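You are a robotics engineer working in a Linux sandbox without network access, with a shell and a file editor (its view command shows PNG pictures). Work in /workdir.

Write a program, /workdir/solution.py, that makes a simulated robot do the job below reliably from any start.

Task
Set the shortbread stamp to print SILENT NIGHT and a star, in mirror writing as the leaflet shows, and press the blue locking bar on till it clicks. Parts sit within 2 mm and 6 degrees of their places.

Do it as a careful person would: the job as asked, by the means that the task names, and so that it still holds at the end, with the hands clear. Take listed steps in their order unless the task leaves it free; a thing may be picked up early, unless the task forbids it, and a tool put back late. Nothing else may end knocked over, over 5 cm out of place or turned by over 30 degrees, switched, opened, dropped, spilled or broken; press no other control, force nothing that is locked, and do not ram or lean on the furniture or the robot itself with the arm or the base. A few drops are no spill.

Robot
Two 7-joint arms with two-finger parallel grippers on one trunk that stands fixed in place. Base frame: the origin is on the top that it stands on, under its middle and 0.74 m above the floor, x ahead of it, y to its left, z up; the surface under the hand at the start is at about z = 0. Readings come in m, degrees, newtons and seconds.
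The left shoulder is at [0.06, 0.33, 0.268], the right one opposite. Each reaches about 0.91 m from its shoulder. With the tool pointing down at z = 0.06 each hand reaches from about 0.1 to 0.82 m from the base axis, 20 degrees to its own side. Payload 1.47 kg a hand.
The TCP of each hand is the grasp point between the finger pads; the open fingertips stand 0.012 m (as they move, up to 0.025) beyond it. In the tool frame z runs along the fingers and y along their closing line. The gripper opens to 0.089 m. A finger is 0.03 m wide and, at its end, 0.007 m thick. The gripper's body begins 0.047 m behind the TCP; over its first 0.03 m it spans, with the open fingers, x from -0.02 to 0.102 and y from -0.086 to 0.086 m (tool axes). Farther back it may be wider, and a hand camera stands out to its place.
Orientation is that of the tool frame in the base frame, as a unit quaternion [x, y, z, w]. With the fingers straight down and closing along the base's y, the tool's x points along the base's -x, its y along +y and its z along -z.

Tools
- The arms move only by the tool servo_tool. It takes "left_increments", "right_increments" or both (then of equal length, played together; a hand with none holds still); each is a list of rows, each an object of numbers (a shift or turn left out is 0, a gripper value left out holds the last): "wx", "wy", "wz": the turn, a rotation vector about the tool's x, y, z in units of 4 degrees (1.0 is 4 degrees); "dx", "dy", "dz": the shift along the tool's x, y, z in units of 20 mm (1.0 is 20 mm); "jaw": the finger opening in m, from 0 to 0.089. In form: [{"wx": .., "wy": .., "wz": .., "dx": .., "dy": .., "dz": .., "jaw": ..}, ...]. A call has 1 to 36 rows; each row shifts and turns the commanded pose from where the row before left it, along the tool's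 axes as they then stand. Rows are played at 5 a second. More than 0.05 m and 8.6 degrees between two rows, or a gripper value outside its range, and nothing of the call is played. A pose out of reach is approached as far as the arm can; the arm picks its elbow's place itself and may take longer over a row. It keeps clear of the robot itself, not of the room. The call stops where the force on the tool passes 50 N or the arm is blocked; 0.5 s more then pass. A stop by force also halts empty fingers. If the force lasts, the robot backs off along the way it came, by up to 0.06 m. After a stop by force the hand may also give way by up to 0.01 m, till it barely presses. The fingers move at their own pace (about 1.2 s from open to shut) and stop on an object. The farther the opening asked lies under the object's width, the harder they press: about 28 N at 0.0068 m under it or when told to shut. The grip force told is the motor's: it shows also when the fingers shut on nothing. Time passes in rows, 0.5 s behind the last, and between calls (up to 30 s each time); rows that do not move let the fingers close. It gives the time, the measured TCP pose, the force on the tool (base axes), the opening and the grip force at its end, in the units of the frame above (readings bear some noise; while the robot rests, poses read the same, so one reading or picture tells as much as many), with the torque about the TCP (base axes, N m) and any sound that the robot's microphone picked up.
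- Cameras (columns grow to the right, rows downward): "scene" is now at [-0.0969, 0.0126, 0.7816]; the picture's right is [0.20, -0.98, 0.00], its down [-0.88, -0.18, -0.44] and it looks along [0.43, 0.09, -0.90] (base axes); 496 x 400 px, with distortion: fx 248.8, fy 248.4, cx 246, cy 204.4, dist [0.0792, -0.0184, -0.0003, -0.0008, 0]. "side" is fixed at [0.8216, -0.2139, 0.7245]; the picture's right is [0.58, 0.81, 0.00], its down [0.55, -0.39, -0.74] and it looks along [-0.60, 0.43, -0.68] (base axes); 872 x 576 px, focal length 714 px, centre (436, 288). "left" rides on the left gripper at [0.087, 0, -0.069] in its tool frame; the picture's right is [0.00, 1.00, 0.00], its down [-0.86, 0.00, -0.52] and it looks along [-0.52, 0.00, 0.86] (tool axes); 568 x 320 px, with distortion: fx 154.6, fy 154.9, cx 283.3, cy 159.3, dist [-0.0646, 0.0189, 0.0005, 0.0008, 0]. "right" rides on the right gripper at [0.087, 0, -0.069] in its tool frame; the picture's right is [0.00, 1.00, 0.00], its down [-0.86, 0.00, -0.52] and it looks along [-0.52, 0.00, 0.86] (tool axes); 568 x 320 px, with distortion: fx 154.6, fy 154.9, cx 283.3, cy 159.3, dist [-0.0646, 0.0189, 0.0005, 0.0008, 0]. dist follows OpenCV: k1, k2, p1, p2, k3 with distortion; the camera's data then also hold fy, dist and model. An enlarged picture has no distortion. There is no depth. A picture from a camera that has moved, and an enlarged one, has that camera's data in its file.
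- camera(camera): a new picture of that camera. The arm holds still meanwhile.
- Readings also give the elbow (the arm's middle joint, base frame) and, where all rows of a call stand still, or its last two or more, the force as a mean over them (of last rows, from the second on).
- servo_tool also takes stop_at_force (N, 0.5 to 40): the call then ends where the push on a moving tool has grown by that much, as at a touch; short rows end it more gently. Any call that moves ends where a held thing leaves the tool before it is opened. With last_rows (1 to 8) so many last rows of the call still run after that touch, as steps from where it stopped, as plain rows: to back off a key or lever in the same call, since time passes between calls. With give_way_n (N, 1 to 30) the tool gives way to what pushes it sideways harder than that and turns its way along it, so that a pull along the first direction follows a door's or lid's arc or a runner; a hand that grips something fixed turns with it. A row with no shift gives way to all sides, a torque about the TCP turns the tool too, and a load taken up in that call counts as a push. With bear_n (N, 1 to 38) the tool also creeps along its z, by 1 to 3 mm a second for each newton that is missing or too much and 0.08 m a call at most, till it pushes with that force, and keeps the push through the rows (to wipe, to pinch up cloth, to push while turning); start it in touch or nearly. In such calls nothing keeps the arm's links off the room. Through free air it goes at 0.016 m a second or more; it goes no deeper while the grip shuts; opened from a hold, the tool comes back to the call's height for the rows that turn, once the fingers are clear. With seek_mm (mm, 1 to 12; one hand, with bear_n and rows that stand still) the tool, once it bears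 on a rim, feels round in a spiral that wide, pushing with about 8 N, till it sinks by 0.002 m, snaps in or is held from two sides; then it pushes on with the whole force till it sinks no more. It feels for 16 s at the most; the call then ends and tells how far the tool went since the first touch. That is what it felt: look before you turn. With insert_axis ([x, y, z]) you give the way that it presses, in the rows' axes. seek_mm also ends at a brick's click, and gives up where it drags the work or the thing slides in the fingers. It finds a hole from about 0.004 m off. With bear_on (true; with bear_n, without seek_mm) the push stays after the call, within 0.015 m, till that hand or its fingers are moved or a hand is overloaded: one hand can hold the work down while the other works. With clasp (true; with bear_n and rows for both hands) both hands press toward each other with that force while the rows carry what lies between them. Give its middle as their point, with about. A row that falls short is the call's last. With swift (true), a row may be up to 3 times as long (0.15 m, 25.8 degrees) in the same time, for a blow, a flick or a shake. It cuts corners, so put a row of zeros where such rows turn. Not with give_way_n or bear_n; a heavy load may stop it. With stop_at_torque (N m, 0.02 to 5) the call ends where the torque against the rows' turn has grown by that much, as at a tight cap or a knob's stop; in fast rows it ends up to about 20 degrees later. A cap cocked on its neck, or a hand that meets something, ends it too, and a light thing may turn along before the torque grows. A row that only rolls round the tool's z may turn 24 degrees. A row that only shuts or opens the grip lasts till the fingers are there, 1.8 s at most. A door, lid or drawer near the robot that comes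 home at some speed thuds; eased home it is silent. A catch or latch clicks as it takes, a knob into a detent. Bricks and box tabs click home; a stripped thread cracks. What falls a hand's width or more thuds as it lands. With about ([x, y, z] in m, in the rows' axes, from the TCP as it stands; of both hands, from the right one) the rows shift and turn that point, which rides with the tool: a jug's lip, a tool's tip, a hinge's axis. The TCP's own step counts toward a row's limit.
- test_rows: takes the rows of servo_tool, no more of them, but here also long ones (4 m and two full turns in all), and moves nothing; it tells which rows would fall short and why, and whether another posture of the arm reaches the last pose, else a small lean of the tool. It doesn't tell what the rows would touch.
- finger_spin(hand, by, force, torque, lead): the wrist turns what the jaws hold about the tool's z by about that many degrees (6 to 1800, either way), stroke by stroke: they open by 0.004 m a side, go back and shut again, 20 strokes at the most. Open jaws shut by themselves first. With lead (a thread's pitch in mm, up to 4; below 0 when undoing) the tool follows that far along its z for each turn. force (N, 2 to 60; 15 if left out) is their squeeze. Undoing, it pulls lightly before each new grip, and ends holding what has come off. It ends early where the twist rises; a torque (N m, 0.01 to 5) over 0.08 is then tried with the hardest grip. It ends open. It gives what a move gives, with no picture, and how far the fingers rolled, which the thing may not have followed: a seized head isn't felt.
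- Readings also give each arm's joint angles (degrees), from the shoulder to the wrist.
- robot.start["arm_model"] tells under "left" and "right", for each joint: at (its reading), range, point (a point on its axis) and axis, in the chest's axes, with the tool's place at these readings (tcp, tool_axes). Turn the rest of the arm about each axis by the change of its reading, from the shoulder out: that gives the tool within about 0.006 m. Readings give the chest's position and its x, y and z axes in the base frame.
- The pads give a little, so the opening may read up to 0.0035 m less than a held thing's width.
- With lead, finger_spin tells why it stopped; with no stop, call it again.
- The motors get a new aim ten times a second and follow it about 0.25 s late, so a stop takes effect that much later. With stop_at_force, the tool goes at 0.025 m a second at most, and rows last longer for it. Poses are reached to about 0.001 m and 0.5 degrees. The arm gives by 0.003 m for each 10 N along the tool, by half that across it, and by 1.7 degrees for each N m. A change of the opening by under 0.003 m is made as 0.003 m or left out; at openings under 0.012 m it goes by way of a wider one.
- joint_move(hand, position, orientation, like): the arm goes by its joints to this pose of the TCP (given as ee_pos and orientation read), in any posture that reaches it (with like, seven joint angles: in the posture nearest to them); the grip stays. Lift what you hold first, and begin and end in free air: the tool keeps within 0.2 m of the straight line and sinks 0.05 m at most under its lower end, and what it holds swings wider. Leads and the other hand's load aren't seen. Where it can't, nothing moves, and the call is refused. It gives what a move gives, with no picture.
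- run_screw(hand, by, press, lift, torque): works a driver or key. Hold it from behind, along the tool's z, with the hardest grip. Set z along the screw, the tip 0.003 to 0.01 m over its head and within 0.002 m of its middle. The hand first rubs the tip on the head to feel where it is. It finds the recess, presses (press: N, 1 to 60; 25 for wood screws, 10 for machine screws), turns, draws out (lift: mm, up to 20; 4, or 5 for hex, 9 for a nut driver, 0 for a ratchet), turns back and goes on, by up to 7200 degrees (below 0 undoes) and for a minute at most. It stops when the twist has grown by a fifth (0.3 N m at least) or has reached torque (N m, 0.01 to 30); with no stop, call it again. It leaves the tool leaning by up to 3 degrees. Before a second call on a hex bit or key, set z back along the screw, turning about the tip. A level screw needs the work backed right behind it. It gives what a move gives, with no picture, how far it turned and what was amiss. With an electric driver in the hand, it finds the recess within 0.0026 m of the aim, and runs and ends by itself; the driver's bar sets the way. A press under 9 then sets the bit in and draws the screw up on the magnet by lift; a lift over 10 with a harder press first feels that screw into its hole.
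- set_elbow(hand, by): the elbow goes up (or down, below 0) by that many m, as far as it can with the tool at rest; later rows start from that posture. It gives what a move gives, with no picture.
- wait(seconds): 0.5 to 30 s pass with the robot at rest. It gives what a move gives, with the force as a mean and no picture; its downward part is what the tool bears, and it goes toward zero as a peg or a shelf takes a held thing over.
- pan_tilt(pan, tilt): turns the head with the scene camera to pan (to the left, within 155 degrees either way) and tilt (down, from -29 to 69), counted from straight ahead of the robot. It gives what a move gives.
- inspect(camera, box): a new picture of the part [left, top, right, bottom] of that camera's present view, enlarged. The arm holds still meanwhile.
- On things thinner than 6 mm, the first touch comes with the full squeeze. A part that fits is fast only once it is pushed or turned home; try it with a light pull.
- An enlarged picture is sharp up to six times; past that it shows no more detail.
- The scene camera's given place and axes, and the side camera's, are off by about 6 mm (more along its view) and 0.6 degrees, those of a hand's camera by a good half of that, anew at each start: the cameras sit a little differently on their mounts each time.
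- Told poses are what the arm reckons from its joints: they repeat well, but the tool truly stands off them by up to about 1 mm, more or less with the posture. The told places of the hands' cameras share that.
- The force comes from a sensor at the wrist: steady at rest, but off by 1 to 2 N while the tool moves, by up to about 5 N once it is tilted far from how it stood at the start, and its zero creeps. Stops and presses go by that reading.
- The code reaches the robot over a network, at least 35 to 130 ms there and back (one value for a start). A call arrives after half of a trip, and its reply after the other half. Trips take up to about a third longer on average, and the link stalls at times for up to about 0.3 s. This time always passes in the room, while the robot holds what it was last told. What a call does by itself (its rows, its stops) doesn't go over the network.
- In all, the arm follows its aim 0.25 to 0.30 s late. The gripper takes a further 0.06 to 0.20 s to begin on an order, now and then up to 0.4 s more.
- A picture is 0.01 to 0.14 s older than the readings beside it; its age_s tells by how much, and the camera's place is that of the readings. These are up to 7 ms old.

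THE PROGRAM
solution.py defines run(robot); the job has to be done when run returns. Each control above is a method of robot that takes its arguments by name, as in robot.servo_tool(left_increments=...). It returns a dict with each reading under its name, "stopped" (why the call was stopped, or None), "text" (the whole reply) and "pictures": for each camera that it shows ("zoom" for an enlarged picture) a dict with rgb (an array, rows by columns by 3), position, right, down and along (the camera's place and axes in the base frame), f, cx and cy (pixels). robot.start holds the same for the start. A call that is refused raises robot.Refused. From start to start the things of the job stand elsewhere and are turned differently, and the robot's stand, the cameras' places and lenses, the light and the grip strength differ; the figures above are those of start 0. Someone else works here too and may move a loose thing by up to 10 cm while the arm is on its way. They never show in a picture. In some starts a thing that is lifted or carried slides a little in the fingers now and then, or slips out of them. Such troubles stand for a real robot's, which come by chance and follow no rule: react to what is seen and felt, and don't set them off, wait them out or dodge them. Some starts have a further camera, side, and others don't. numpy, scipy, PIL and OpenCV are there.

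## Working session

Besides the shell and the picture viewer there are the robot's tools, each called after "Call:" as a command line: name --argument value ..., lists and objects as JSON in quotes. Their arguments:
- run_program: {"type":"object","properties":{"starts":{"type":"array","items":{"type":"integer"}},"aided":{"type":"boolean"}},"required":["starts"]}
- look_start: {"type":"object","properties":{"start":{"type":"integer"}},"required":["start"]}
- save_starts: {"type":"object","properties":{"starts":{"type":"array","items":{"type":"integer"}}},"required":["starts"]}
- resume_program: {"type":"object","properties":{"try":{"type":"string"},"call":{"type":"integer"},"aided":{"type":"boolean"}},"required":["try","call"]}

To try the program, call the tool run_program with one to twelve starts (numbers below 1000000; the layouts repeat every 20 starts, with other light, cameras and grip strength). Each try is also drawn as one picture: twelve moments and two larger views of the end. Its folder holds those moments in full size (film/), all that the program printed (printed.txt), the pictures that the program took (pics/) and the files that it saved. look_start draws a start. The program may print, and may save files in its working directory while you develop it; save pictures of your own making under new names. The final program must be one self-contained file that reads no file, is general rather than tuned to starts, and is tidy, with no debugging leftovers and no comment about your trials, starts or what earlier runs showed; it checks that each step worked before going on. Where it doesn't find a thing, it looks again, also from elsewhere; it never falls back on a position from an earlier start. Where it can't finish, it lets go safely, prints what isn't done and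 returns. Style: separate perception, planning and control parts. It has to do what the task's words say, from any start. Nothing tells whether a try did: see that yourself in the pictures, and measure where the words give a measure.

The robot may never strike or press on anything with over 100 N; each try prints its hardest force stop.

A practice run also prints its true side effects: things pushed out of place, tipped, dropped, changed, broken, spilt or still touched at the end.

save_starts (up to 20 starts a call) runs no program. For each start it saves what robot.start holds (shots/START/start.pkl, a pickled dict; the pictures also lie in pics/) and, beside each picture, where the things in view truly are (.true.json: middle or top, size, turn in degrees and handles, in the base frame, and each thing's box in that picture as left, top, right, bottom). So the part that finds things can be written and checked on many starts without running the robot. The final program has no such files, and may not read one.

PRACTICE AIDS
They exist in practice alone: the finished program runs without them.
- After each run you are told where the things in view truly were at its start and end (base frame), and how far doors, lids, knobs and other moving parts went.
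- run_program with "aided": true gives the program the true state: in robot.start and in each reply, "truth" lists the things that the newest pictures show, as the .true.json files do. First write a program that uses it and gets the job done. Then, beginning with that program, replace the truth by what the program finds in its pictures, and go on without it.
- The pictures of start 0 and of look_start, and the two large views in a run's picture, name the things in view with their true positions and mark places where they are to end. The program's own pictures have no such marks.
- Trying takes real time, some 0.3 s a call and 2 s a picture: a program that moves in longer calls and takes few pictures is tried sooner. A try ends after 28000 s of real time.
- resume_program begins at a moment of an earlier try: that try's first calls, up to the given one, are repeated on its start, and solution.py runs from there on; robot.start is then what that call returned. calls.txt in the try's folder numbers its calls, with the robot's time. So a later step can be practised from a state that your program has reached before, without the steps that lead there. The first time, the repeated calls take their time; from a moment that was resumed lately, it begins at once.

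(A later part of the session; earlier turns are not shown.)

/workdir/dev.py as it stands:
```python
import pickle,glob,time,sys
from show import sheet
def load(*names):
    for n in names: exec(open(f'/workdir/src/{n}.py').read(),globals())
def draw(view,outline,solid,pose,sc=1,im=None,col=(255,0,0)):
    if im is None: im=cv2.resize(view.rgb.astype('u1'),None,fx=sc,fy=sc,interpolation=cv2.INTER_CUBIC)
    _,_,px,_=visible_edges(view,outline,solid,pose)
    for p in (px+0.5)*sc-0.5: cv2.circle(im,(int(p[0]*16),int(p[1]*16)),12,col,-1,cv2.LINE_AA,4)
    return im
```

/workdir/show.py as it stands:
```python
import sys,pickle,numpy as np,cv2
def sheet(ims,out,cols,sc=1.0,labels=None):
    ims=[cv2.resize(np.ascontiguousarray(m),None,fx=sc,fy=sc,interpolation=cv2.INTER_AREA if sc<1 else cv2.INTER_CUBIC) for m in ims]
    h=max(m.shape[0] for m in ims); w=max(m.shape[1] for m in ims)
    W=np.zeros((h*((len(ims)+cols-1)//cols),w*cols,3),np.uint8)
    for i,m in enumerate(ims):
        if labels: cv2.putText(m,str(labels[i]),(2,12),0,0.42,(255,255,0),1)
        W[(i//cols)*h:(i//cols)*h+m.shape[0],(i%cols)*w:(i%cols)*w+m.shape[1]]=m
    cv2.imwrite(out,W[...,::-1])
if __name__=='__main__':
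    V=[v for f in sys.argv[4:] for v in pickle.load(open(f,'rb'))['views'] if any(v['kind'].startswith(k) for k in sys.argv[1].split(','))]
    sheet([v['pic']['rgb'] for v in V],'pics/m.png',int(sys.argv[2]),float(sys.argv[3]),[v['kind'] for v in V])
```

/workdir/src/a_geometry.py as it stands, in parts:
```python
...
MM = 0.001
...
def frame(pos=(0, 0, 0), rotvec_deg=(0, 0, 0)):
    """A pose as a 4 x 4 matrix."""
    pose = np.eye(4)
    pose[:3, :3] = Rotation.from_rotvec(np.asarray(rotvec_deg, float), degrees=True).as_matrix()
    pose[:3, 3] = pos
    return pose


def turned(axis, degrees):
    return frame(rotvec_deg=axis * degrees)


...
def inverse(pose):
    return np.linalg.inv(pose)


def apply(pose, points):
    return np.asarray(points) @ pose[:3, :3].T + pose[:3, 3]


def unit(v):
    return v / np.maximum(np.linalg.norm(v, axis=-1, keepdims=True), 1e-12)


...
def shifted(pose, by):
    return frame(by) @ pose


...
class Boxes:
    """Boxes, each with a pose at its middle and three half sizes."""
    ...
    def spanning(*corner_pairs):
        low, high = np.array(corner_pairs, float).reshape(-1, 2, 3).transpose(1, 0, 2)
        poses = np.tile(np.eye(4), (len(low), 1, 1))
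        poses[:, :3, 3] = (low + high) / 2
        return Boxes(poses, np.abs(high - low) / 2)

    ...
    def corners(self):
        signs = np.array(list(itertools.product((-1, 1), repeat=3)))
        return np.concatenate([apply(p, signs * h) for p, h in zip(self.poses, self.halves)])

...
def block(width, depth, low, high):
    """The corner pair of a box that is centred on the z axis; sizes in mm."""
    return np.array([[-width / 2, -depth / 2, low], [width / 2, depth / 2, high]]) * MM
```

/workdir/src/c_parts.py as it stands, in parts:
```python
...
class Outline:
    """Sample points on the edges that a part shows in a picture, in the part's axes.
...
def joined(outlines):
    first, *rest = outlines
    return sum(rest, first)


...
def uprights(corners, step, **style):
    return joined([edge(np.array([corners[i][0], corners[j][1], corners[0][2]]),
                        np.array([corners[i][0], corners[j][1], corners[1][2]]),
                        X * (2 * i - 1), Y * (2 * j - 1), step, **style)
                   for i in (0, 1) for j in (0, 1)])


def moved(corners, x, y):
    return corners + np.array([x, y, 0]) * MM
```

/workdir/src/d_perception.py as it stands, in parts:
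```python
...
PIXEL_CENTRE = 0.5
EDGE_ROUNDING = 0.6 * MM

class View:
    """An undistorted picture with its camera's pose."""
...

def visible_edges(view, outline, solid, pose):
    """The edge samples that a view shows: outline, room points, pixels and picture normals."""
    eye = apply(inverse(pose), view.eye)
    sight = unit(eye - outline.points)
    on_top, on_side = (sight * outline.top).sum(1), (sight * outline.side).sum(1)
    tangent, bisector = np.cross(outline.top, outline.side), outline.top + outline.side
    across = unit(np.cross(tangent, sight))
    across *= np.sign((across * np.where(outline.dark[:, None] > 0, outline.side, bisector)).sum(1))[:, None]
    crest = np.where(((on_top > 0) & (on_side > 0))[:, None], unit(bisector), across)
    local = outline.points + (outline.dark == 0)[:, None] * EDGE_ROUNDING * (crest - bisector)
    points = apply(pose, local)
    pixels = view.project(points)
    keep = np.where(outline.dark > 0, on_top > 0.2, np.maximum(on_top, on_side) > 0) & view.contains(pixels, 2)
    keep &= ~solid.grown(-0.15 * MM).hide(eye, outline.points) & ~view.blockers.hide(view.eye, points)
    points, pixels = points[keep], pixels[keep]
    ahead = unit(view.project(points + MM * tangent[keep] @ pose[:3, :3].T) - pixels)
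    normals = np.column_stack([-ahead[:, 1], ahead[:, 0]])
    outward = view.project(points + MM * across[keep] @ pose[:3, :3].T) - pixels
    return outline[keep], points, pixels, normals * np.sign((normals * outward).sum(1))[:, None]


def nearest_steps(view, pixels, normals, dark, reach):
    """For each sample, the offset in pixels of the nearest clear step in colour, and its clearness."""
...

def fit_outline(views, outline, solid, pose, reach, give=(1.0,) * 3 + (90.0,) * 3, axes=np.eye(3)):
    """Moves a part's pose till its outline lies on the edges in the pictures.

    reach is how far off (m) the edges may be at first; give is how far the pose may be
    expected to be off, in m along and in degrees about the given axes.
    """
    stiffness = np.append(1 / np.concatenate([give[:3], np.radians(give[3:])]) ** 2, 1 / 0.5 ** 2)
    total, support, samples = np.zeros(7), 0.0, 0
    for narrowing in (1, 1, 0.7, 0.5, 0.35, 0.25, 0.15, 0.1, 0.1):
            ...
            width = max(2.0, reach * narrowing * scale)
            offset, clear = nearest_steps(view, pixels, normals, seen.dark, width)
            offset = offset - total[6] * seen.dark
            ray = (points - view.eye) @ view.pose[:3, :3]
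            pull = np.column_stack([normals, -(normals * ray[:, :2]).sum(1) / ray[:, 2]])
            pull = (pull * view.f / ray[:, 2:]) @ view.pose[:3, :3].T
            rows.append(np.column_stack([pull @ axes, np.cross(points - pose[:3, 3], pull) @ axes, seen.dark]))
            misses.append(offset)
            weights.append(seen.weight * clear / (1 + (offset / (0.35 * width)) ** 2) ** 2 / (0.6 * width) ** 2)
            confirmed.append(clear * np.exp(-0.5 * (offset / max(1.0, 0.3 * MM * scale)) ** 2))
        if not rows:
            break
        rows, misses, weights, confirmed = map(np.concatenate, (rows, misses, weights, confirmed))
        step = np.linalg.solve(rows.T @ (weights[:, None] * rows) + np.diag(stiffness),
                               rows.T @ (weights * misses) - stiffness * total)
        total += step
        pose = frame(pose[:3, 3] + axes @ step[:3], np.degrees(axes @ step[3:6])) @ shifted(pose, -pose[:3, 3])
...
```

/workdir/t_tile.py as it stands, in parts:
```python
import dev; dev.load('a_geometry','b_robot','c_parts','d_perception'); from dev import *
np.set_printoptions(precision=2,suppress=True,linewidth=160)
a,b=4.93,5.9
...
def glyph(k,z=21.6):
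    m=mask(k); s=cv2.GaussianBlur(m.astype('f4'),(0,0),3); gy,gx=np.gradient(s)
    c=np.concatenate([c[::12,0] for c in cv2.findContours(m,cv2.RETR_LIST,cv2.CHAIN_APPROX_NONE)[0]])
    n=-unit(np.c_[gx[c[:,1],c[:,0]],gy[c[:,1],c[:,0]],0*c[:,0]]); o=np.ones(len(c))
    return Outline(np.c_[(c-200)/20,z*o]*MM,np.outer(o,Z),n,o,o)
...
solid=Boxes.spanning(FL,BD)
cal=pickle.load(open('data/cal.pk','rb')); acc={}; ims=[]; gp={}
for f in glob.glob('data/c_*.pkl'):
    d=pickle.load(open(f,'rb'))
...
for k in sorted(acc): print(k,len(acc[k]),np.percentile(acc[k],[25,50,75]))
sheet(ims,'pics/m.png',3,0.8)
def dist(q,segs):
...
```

View /workdir/pics/m1.png

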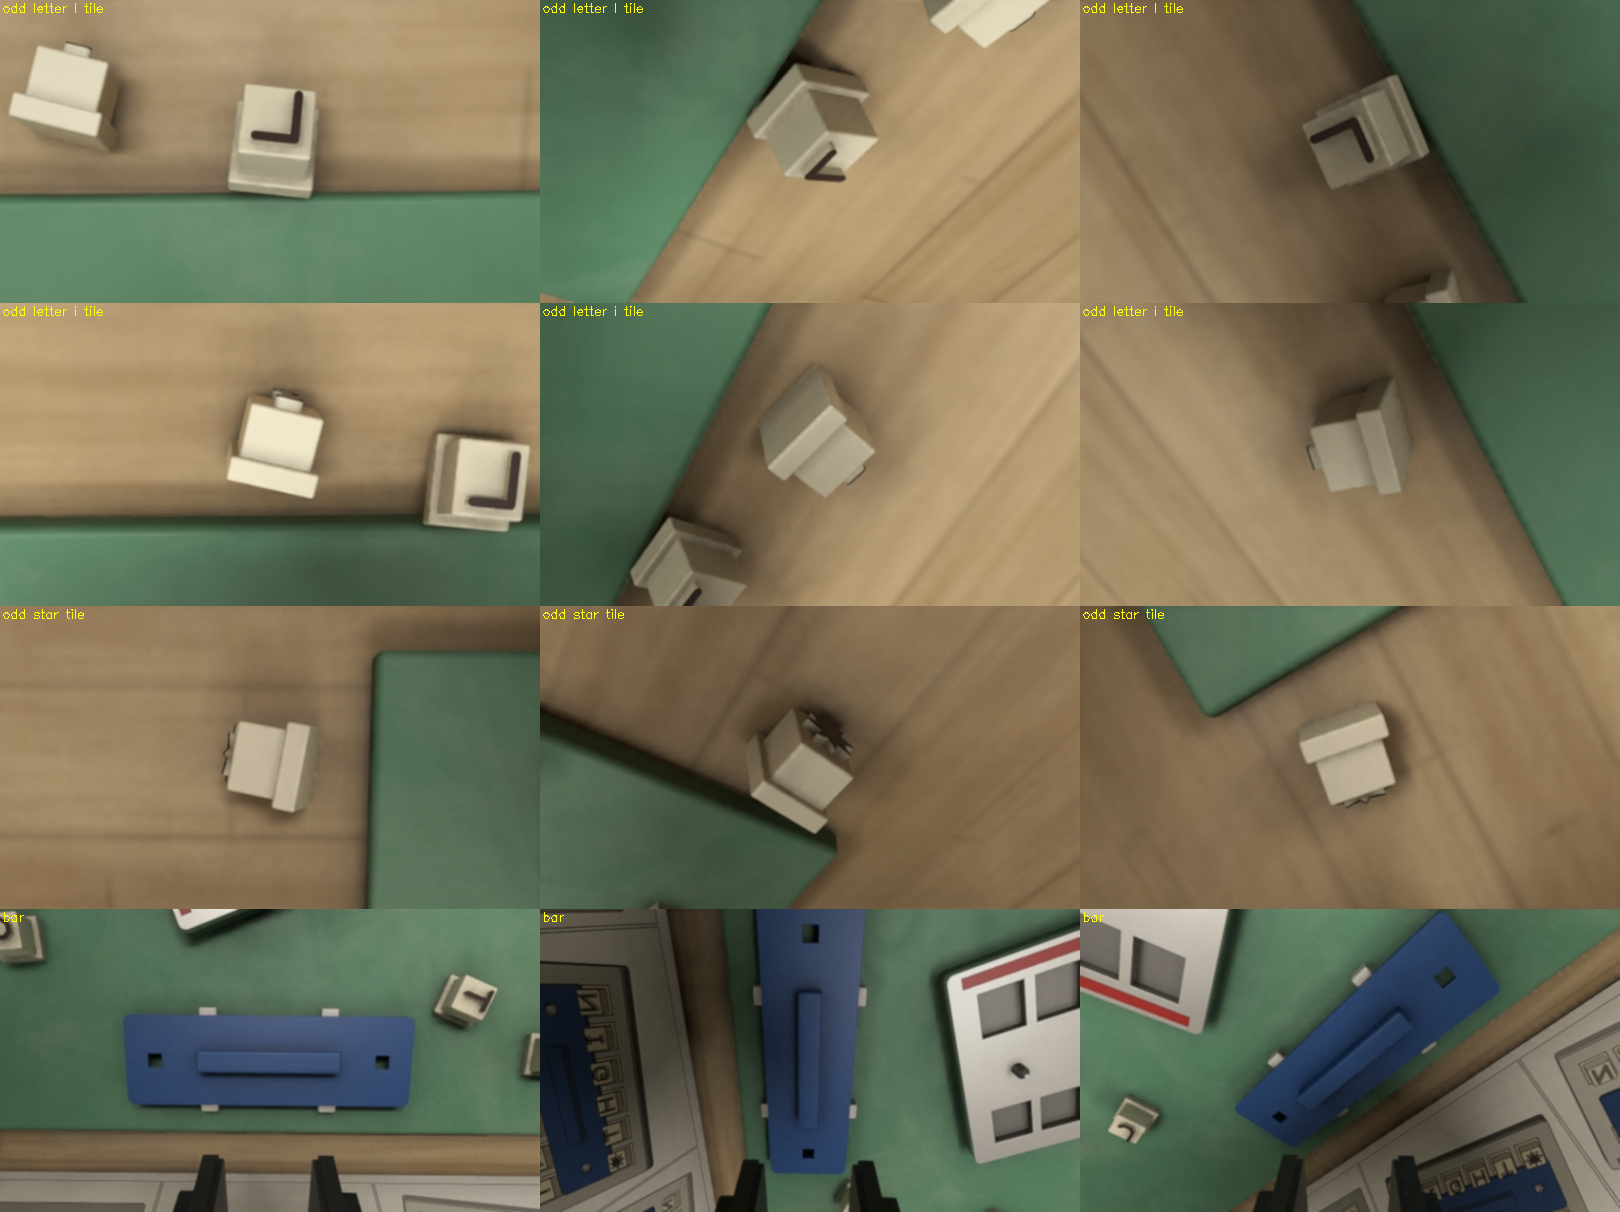

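View /workdir/pics/m2.png

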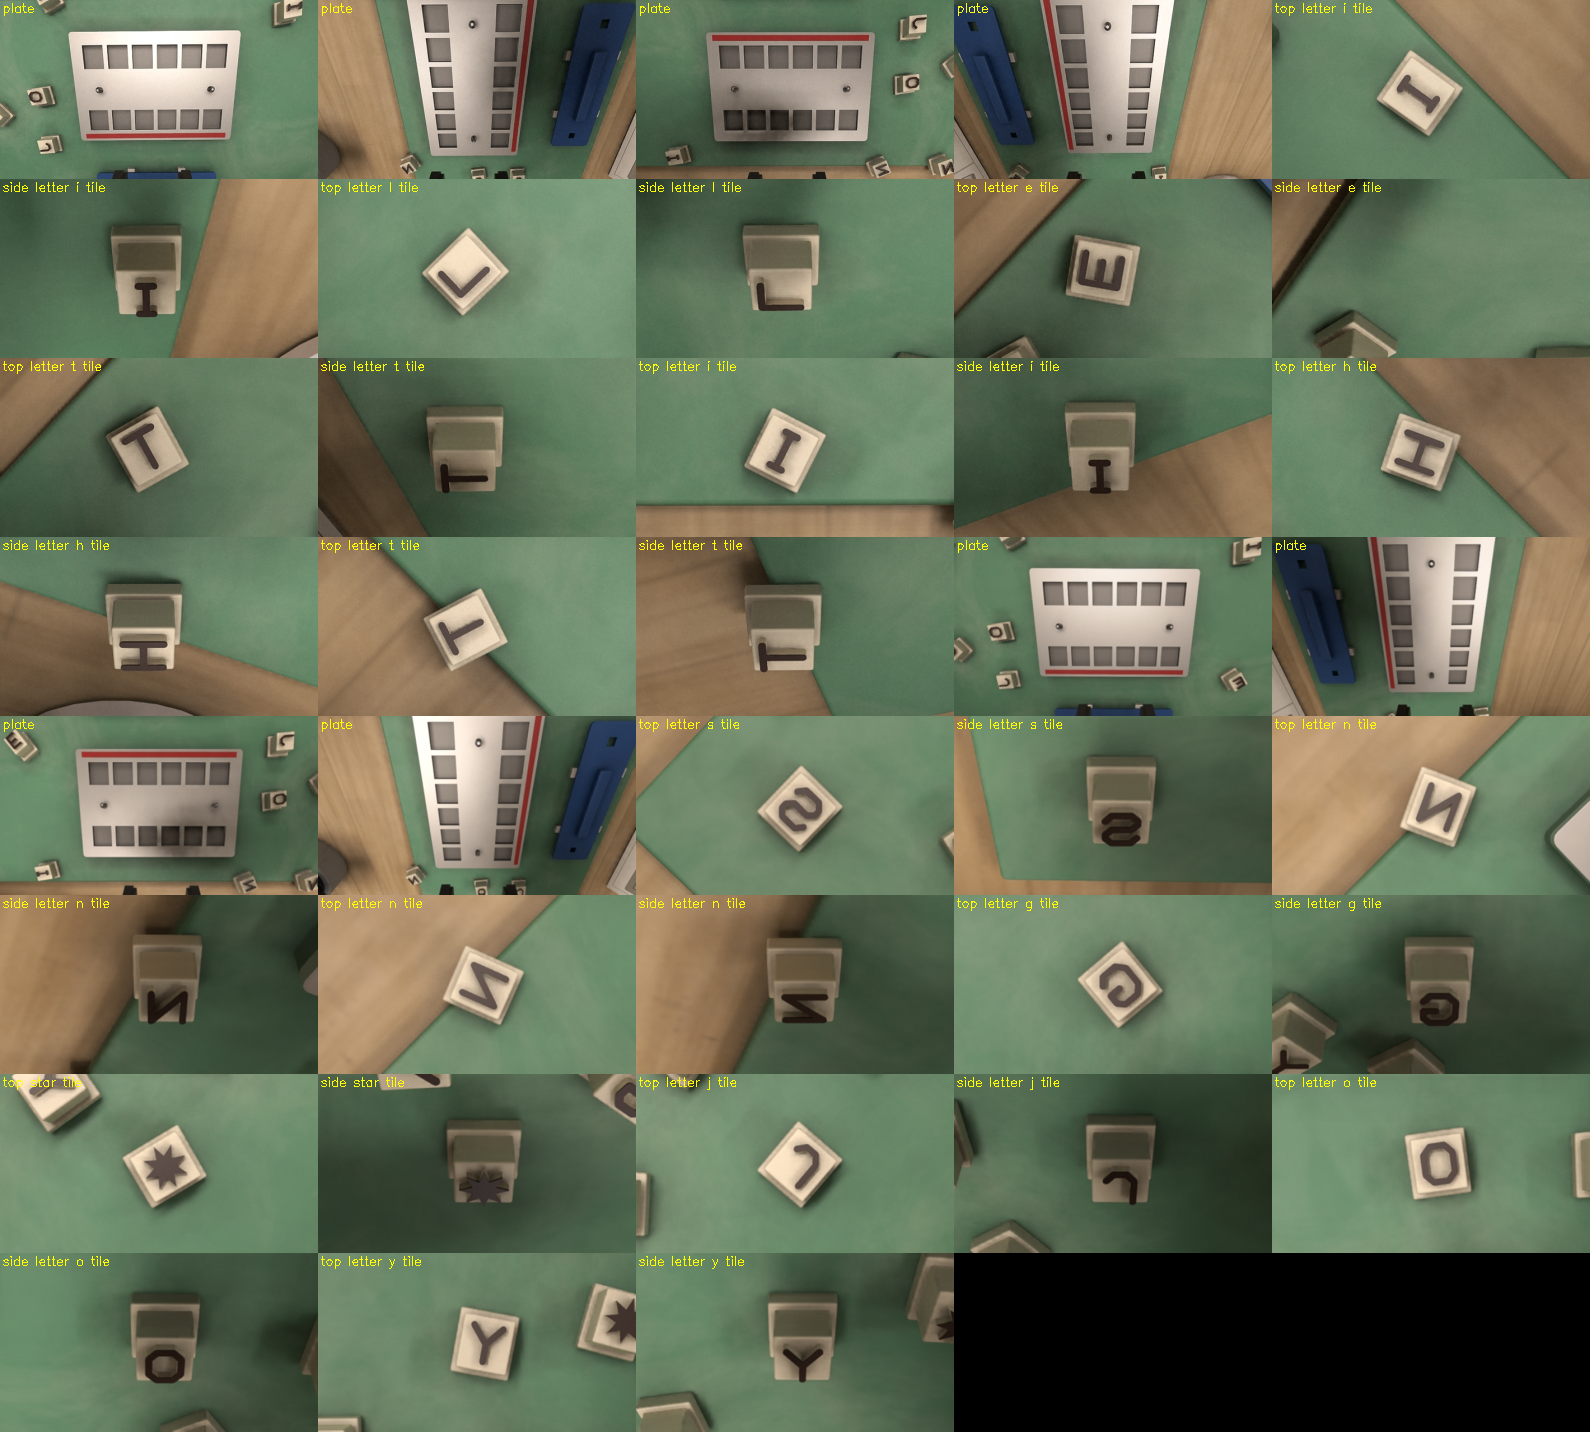

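```bash
cd /workdir && cat > t_dims.py <<'E'
import dev; dev.load('a_geometry','b_robot','c_parts','d_perception'); from dev import *
np.set_printoptions(precision=2,suppress=True,linewidth=160)
exec(open('t_tile.py').read().split("FL,BD=")[0].split("linewidth=160)")[1])
cal=pickle.load(open('data/cal.pk','rb'))
GL={k:glyph(k,0) for k in list(G)+['*']}
def tile_model(p,k):
    fw,fd,fh,bw,bd,bh,gz,rr=p; dev.EDGE_ROUNDING=rr*MM
    FL,BD=block(fw,fd,0,fh),block(bw,bd,fh,bh)
    g=GL[k]; g=Outline(g.points+Z*gz*MM,g.top,g.side,g.dark,g.weight)
    s=2.3*MM
    return joined([g,rim(FL,0,s,top=-Z),rim(FL,1,s),uprights(FL,s),rim(BD,1,s),uprights(BD,s)]),Boxes.spanning(FL,BD)
def bar_model(p,k):
    L,W,T,hl,hw,H,hx,hs,rr=p; dev.EDGE_ROUNDING=rr*MM
    A,B=block(L,W,0,T),block(hl,hw,T,H); s=4.3*MM
    return joined([rim(A,0,s,top=-Z,trim=4*MM),rim(A,1,s,trim=4*MM),rim(B,1,s),uprights(B,s)]+[rim(moved(block(hs,hs,T,T),x,0),1,2*MM,dark=1) for x in(-hx,hx)]),Boxes.spanning(A,B)
def solve(model,p,groups,prior):
    p=np.array(p,float); p0=p.copy()
    for it in range(4):
        obs=[]
        for g in groups:
            o,s=model(p,g['k']); r=fit_outline(g['V'],o,s,g['T'],(2 if it==0 else 1)*MM,g['give']); g['T']=r.pose; g['s']=r.support
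            o.weight=np.arange(len(o.weight))*1.
            for V in g['V']:
                seen,_,px,n=visible_edges(V,o,s,r.pose); off,cl=nearest_steps(V,px,n,seen.dark,5)
                obs.append((g,V,seen.weight.astype(int),px+off[:,None]*n,n,cl))
        def res(x):
            out=[]; M={}
            for j,(g,V,ids,q,n,cl) in enumerate(obs):
                if g['k'] not in M: M[g['k']]=model(x[:len(p)],g['k']); M[g['k']][0].weight=np.arange(len(M[g['k']][0].weight))*1.
                o,s=M[g['k']]; d=x[len(p)+3*j:][:3]; T=shifted(g['T'],[d[0]*MM,d[1]*MM,0])@turned(Z,d[2])
                seen,_,px,_=visible_edges(V,o,s,T); full=np.full((len(o.weight)+50,2),np.nan); full[seen.weight.astype(int)]=px
                out.append(np.r_[np.nan_to_num(((full[ids]-q)*n).sum(1)*cl),d[:2]*prior,0])
            return out
        x=np.r_[p,np.zeros(3*len(obs))]; r0=res(x); sizes=np.cumsum([0]+[len(r) for r in r0]); r0=np.concatenate(r0); J=np.zeros((len(r0),len(x)))
        for i in range(len(p)):
            y=x.copy(); y[i]+=1e-3; J[:,i]=(np.concatenate(res(y))-r0)/1e-3
        for c in range(3):
            y=x.copy(); y[len(p)+c::3]+=1e-3; dd=(np.concatenate(res(y))-r0)/1e-3
            for j in range(len(obs)): J[sizes[j]:sizes[j+1],len(p)+3*j+c]=dd[sizes[j]:sizes[j+1]]
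        J[np.abs(J).max(1)>40]=0
        w=1/(1+(r0/0.8)**2); w[np.concatenate([np.arange(s-3,s) for s in sizes[1:]])]=1
        st=np.linalg.solve(J.T@(w[:,None]*J)+np.eye(len(x))*0.5,-J.T@(w*r0)); p+=st[:len(p)]
        print(p,np.median(np.abs(r0)).round(2),np.round([g['s'] for g in groups],2))
    return p
tiles={}; bars=[]
for f in glob.glob('data/c_*.pkl'):
    d=pickle.load(open(f,'rb')); B=[]
    for v in d['views']:
        V=View(v['pic'],cal[(f,v['arm'])][0])
        if v['kind'][:3] in('top','sid'):
            t=min([t for t in d['truth'] if 'tile' in t['name']],key=lambda t:np.linalg.norm(np.array(t['centre'][:2])-v['target'][:2]))
            k='*' if 'star' in t['name'] else t['name'][7].upper()
            if k=='E': continue
            tiles.setdefault(tuple(t['centre']),dict(k=k,V=[],T=frame([*t['centre'][:2],0.010])@turned(Z,t['yaw']),give=(1,1,1e-6,1e-3,1e-3,90)))['V'].append(V)
        if v['kind']=='bar': B.append(V)
    t=[t for t in d['truth'] if 'bar' in t['name']][0]; print(t)
    bars.append(dict(k=0,V=B,T=frame([*t['centre'][:2],0.018])@turned(Z,t['yaw']),give=(1,1,1e-6,1e-3,1e-3,90)))
solve(tile_model,[22,24,6,17.6,18.6,18.7,21.7,0.6],list(tiles.values()),4)
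p=solve(bar_model,[164,51,4,80,12,14,65,8,0.6],bars,2)
o,s=bar_model(p,0); sheet([draw(V,o,s,g['T'],2) for g in bars for V in g['V']][:4],'pics/m.png',2,0.7)
E
python3 t_dims.py
```

```text
{'name': 'locking bar', 'centre': [0.4, 0.1, 0.025], 'size': [0.164, 0.051, 0.014], 'yaw': -90.0, 'tilt': 0, 'foot_top_z': [0.018, 0.032]}
{'name': 'locking bar', 'centre': [0.4, -0.05, 0.025], 'size': [0.164, 0.051, 0.014], 'yaw': -90.0, 'tilt': 0, 'foot_top_z': [0.018, 0.032]}
[21.81 23.76  5.71 17.57 18.53 18.54 21.54  0.3 ] 0.61 [0.66 0.75 0.75 0.79 0.61 0.86 0.68 0.71 0.78 0.57 0.6  0.65 0.77 0.75 0.71 0.67 0.77 0.74 0.84 0.6  0.65 0.79 0.85 0.63]
[21.79 23.73  5.48 17.56 18.51 18.42 21.42  0.16] 0.52 [0.68 0.78 0.78 0.82 0.62 0.9  0.71 0.74 0.83 0.58 0.63 0.69 0.81 0.78 0.74 0.7  0.81 0.75 0.81 0.63 0.67 0.8  0.87 0.64]
[21.78 23.73  5.32 17.56 18.5  18.32 21.34  0.05] 0.51 [0.69 0.8  0.79 0.84 0.63 0.92 0.72 0.75 0.83 0.6  0.65 0.71 0.83 0.8  0.74 0.72 0.84 0.75 0.78 0.66 0.69 0.77 0.87 0.63]
[21.77 23.72  5.22 17.56 18.5  18.23 21.28 -0.04] 0.52 [0.71 0.82 0.81 0.85 0.63 0.91 0.73 0.76 0.82 0.62 0.66 0.73 0.83 0.82 0.72 0.73 0.84 0.74 0.75 0.69 0.71 0.75 0.86 0.62]
[163.41  50.62   3.15  78.95  11.32  12.47  64.81   7.84   0.08] 0.6 [0.62 0.7 ]
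[163.49  50.62   2.61  78.57  11.09  12.01  64.89   7.83  -0.29] 0.43 [0.67 0.8 ]
[163.56  50.64   2.4   78.45  11.01  11.84  64.95   7.85  -0.45] 0.42 [0.67 0.78]
[163.59  50.65   2.28  78.36  10.95  11.77  64.97   7.86  -0.56] 0.45 [0.66 0.77]
```

```bash
cd /workdir && cp -r src src_old && cat > src/c_parts.py <<'E'


# =============================================================================
# The parts: sizes, letters and the edges that they show
# =============================================================================

BOARD_TOP, PLATE_TOP = 0.010, 0.024
LINES = ("SILENT", "NIGHT*")
POCKET_PITCH, ROW_OFFSET, POCKET_DEPTH, PEG_OFFSET = 0.028, 0.036, 0.005, 0.065
HALF_TURN_ALIKE = "HINOS*"

# Centre lines of the letters in mm, in mirror writing as they are seen on the tiles.
STROKES = {
    "E": [[(-4.65, 5.9), (4.65, 5.9), (4.65, -5.9), (-4.65, -5.9)], [(4.65, 0), (-2.7, 0)]],
    "G": [[(-4.9, 3.55), (-2.9, 5.9), (2.45, 5.9), (4.9, 3.25), (4.9, -3.25), (2.45, -5.9),
           (-2.9, -5.9), (-4.9, -3.85), (-4.9, -0.6), (-1.1, -0.6)]],
    "H": [[(-4.9, 5.9), (-4.9, -5.9)], [(4.9, 5.9), (4.9, -5.9)], [(-4.9, 0), (4.9, 0)]],
    "I": [[(0, 5.9), (0, -5.9)], [(-2.1, 5.9), (2.1, 5.9)], [(-2.1, -5.9), (2.1, -5.9)]],
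    "J": [[(-4.25, 5.9), (-4.25, -3.0), (-1.85, -5.9), (2.05, -5.9), (4.2, -3.4)]],
    "L": [[(4.65, 5.9), (4.65, -5.9), (-4.65, -5.9)]],
    "N": [[(-4.9, 5.9), (-4.9, -5.9), (4.9, 5.9), (4.9, -5.9)]],
    "O": [[(-4.9, 3.25), (-2.45, 5.9), (2.45, 5.9), (4.9, 3.25), (4.9, -3.25), (2.45, -5.9),
           (-2.45, -5.9), (-4.9, -3.25), (-4.9, 3.25)]],
    "S": [[(-4.9, 3.65), (-2.9, 5.9), (2.9, 5.9), (4.9, 3.9), (4.9, 2.15), (2.9, 0), (-2.9, 0),
           (-4.9, -2.15), (-4.9, -3.9), (-2.9, -5.9), (2.9, -5.9), (4.9, -3.65)]],
    "T": [[(-4.85, 5.9), (4.85, 5.9)], [(0, 5.9), (0, -5.9)]],
    "Y": [[(-4.9, 5.9), (0, 0), (4.9, 5.9)], [(0, 0), (0, -5.9)]],
}
LETTERS = [*STROKES, "*"]


@dataclass
class Outline:
    """Sample points on the edges that a part shows in a picture, in the part's axes.

    An edge lies between the faces `top` and `side`. A printed edge (dark = 1) is darker
    away from `side`; the other edges are rounded and may show either way round.
    """
    points: np.ndarray
    top: np.ndarray
    side: np.ndarray
    dark: np.ndarray

    def __add__(self, other):
        return Outline(*map(np.concatenate, zip(vars(self).values(), vars(other).values())))

    def __getitem__(self, keep):
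        return Outline(*(values[keep] for values in vars(self).values()))


@dataclass
class Shape:
    """A part's edges and the boxes that it fills."""
    outline: Outline
    solid: Boxes


def joined(items):
    first, *rest = items
    return sum(rest, first)


def edge(a, b, top, side, step, dark=0, trim=1.2 * MM):
    length = np.linalg.norm(b - a)
    count = max(1, int(round((length - 2 * trim) / step)))
    part = (trim + (np.arange(count) + 0.5) / count * (length - 2 * trim)) / length
    ones = np.ones(count)
    return Outline(a + np.outer(part, b - a), np.outer(ones, top), np.outer(ones, side), dark * ones)


def rim(corners, level, step, **style):
    """The four level edges of a box at its low (0) or high (1) end."""
    (x0, y0, _), (x1, y1, _) = corners
    z = corners[level][2]
    ring = np.array([(x0, y0, z), (x1, y0, z), (x1, y1, z), (x0, y1, z)])
    return joined([edge(ring[k], ring[(k + 1) % 4], Z if level else -Z, side, step, **style)
                   for k, side in enumerate((-Y, X, Y, -X))])


def uprights(corners, step):
    return joined([edge(np.array([corners[i][0], corners[j][1], corners[0][2]]),
                        np.array([corners[i][0], corners[j][1], corners[1][2]]),
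                        X * (2 * i - 1), Y * (2 * j - 1), step)
                   for i in (0, 1) for j in (0, 1)])


FLANGE, BODY = block(21.8, 23.8, 0, 5.7), block(17.6, 18.6, 5.7, 18.5)
LETTER_LEVEL, TILE_MIDDLE = 21.5 * MM, 10 * MM * Z
TILE_SOLID = Boxes.spanning(FLANGE, BODY, block(12, 14, 18.5, 22))


def blank_tile(step):
    edges = [rim(FLANGE, 0, step), rim(FLANGE, 1, step), uprights(FLANGE, step),
             rim(BODY, 1, step), uprights(BODY, step)]
    return Shape(joined(edges), Boxes.spanning(FLANGE, BODY))


def letter_mask(letter):
    """A letter as a picture of 20 px a mm with its middle at (200, 200); rows go along y."""
    def pixels(points):
        return np.round((np.array(points) * 20 + 200) * 16).astype(np.int32)

    mask = np.zeros((401, 401), np.uint8)
    if letter == "*":
        angle, radius = np.arange(16) * np.pi / 8, np.tile([7.4, 4.0], 8)
        points = np.column_stack([radius * np.cos(angle), radius * np.sin(angle)])
        return cv2.fillPoly(mask, [pixels(points)], 255, shift=4)
    return cv2.polylines(mask, [pixels(line) for line in STROKES[letter]], False, 255, 44, shift=4)


def lettered_tile(letter):
    mask = letter_mask(letter)
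    contours = cv2.findContours(mask, cv2.RETR_LIST, cv2.CHAIN_APPROX_NONE)[0]
    columns, rows = np.concatenate([contour[::14, 0] for contour in contours]).T
    down, right = np.gradient(cv2.GaussianBlur(mask.astype(np.float32), (0, 0), 3))
    ones = np.ones(len(rows))
    points = np.column_stack([(columns - 200) / 20 * MM, (rows - 200) / 20 * MM, LETTER_LEVEL * ones])
    outward = -unit(np.column_stack([right[rows, columns], down[rows, columns], 0 * ones]))
    blank = blank_tile(MM)
    return Shape(blank.outline + Outline(points, np.outer(ones, Z), outward, ones), blank.solid)


TILE_SHAPES = {None: blank_tile(MM), **{letter: lettered_tile(letter) for letter in LETTERS}}


@dataclass(frozen=True)
class Slot:
    """A pocket of the plate. The plate's y axis points to its red stripe, beside the top row."""
    row: int
    column: int

    @property
    def letter(self):
        return LINES[self.row][::-1][self.column]

    @property
    def mouth(self):
        return np.array([(self.column - 2.5) * POCKET_PITCH, (1 - 2 * self.row) * ROW_OFFSET, 0])

    @property
    def seat(self):
        """The pose of a seated tile in the plate's axes."""
        return frame(self.mouth - POCKET_DEPTH * Z)


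SLOTS = [Slot(row, column) for row in range(2) for column in range(6)]
PEGS = [side * PEG_OFFSET * X for side in (-1, 1)]
STRIPE_MIDDLE = 0.056 * Y
PLATE_BODY = block(190, 124, -14, 0)
PLATE = Shape(joined([rim(block(23, 25, 0, 0) + slot.mouth, 1, 3 * MM, dark=1) for slot in SLOTS]
                     + [rim(block(163, 6, 0, 0) + STRIPE_MIDDLE, 1, 3 * MM, dark=1)]),
              Boxes.spanning(PLATE_BODY, *[block(7, 7, 0, 13) + peg for peg in PEGS]))

BAR_BLADE, BAR_HANDLE = block(163.5, 50.6, 0, 3.4), block(79, 11.4, 3.4, 13.2)
BAR = Shape(joined([rim(BAR_BLADE, 0, 3 * MM, trim=4 * MM), rim(BAR_BLADE, 1, 3 * MM, trim=4 * MM),
                    rim(BAR_HANDLE, 1, 3 * MM), uprights(BAR_HANDLE, 3 * MM)]
                   + [rim(block(7.85, 7.85, 3.4, 3.4) + peg, 1, MM, dark=1) for peg in PEGS]),
            Boxes.spanning(BAR_BLADE, BAR_HANDLE))
E
python3 - <<'E'
import re
s=open('/workdir/src/d_perception.py').read()
s=s.replace("EDGE_ROUNDING = 0.6 * MM","EDGE_ROUNDING = 0.3 * MM")
s=s.replace("def visible_edges(view, outline, solid, pose):","def visible_edges(view, shape, pose):").replace("    eye = apply(inverse(pose), view.eye)\n    sight","    outline, eye = shape.outline, apply(inverse(pose), view.eye)\n    sight")
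s=s.replace("keep &= ~solid.grown","keep &= ~shape.solid.grown").replace("def fit_outline(views, outline, solid, pose,","def fit_outline(views, shape, pose,").replace("visible_edges(view, outline, solid, pose)\n            if","visible_edges(view, shape, pose)\n            if").replace("seen.weight * clear","clear")
s+='''

def fit_mount(sightings, plate):
    """The camera's error on its mount and the plate's pose, from sightings of the plate.

    Each sighting is the told camera pose and the plate's pose in the camera's axes.
    """
    probes = np.array([slot.mouth for slot in SLOTS])

    def unpack(p):
        return frame(p[:3] * MM, p[3:6]), frame([*p[6:8] * MM, 0]) @ plate @ turned(Z, p[8])

    def misses(p):
        error, pose = unpack(p)
        return np.concatenate([apply(told @ error @ seen, probes) - apply(pose, probes)
                               for told, seen in sightings]).ravel() / MM

    solution = least_squares(lambda p: np.append(misses(p), 0.02 * p[:6]), np.zeros(9),
                             loss="soft_l1", f_scale=0.5).x
    return *unpack(solution), np.sqrt(np.mean(misses(solution) ** 2)) * MM
'''
open('/workdir/src/d_perception.py','w').write(s)
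s=open('/workdir/dev.py').read().replace("outline,solid,pose","shape,pose")
open('/workdir/dev.py','w').write(s)
E
python3 - <<'E'
import json,glob,sys
sys.path.insert(0,'/workdir')
from show import sheet
import cv2
for s in range(20):
    T={}
    for f in glob.glob(f'/workdir/shots/{s}/pics/*.true.json'):
        j=json.load(open(f)); j=j['things'] if isinstance(j,dict) else j
        for t in j:
            if 'size' in t: T[(t['name'],tuple(t['centre']))]=t
    print(s,[(t['name'][-7:],t['centre'],t['yaw'],t.get('tilt')) for t in T.values() if 'leaflet' in t['name'] or 'bar' in t['name']])
E
```

```text
0 [('ing bar', [0.4, 0.15, 0.025], -90.0, 0), ('leaflet', [0.564, 0.128, 0.133], -91.0, 0)]
1 [('ing bar', [0.396, -0.059, 0.025], -91.0, 0), ('leaflet', [0.562, -0.094, 0.133], -90.0, 0)]
2 [('ing bar', [0.411, 0.13, 0.022], 76.0, 4)]
3 [('ing bar', [0.4, 0.051, 0.025], -91.0, 0), ('leaflet', [0.578, -0.026, 0.133], -89.0, 0)]
4 [('ing bar', [0.407, -0.057, 0.021], 103.0, 3), ('leaflet', [0.579, 0.043, 0.133], -90.0, 0)]
5 [('ing bar', [0.413, -0.063, 0.023], -81.0, 4), ('leaflet', [0.579, -0.024, 0.133], -91.0, 0)]
6 [('ing bar', [0.383, -0.049, 0.025], -92.0, 0)]
7 [('ing bar', [0.409, -0.116, 0.023], -81.0, 4)]
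8 [('ing bar', [0.4, 0.1, 0.025], -90.0, 0)]
9 [('ing bar', [0.4, -0.05, 0.025], -90.0, 0), ('leaflet', [0.57, -0.05, 0.133], -90.0, 0)]
10 [('ing bar', [0.4, 0.0, 0.025], -90.0, 0)]
11 [('ing bar', [0.412, 0.159, 0.022], 80.0, 3)]
12 [('ing bar', [0.389, 0.008, 0.025], -90.0, 0)]
13 [('ing bar', [0.419, 0.124, 0.025], 99.0, 0), ('leaflet', [0.576, 0.195, 0.133], -92.0, 0)]
14 [('ing bar', [0.4, 0.05, 0.025], -90.0, 0), ('leaflet', [0.581, -0.004, 0.133], -89.0, 0)]
15 [('ing bar', [0.4, 0.05, 0.025], -90.0, 0), ('leaflet', [0.573, 0.118, 0.133], -93.0, 0)]
16 [('ing bar', [0.4, -0.042, 0.025], -89.0, 0), ('leaflet', [0.579, -0.004, 0.133], -91.0, 0)]
17 [('ing bar', [0.4, 0.0, 0.025], -90.0, 0), ('leaflet', [0.578, 0.026, 0.133], -91.0, 0)]
18 [('ing bar', [0.4, -0.05, 0.025], -90.0, 0), ('leaflet', [0.567, 0.02, 0.133], -90.0, 0)]
19 [('ing bar', [0.4, 0.048, 0.025], -91.0, 0), ('leaflet', [0.584, 0.051, 0.133], -89.0, 0)]
```

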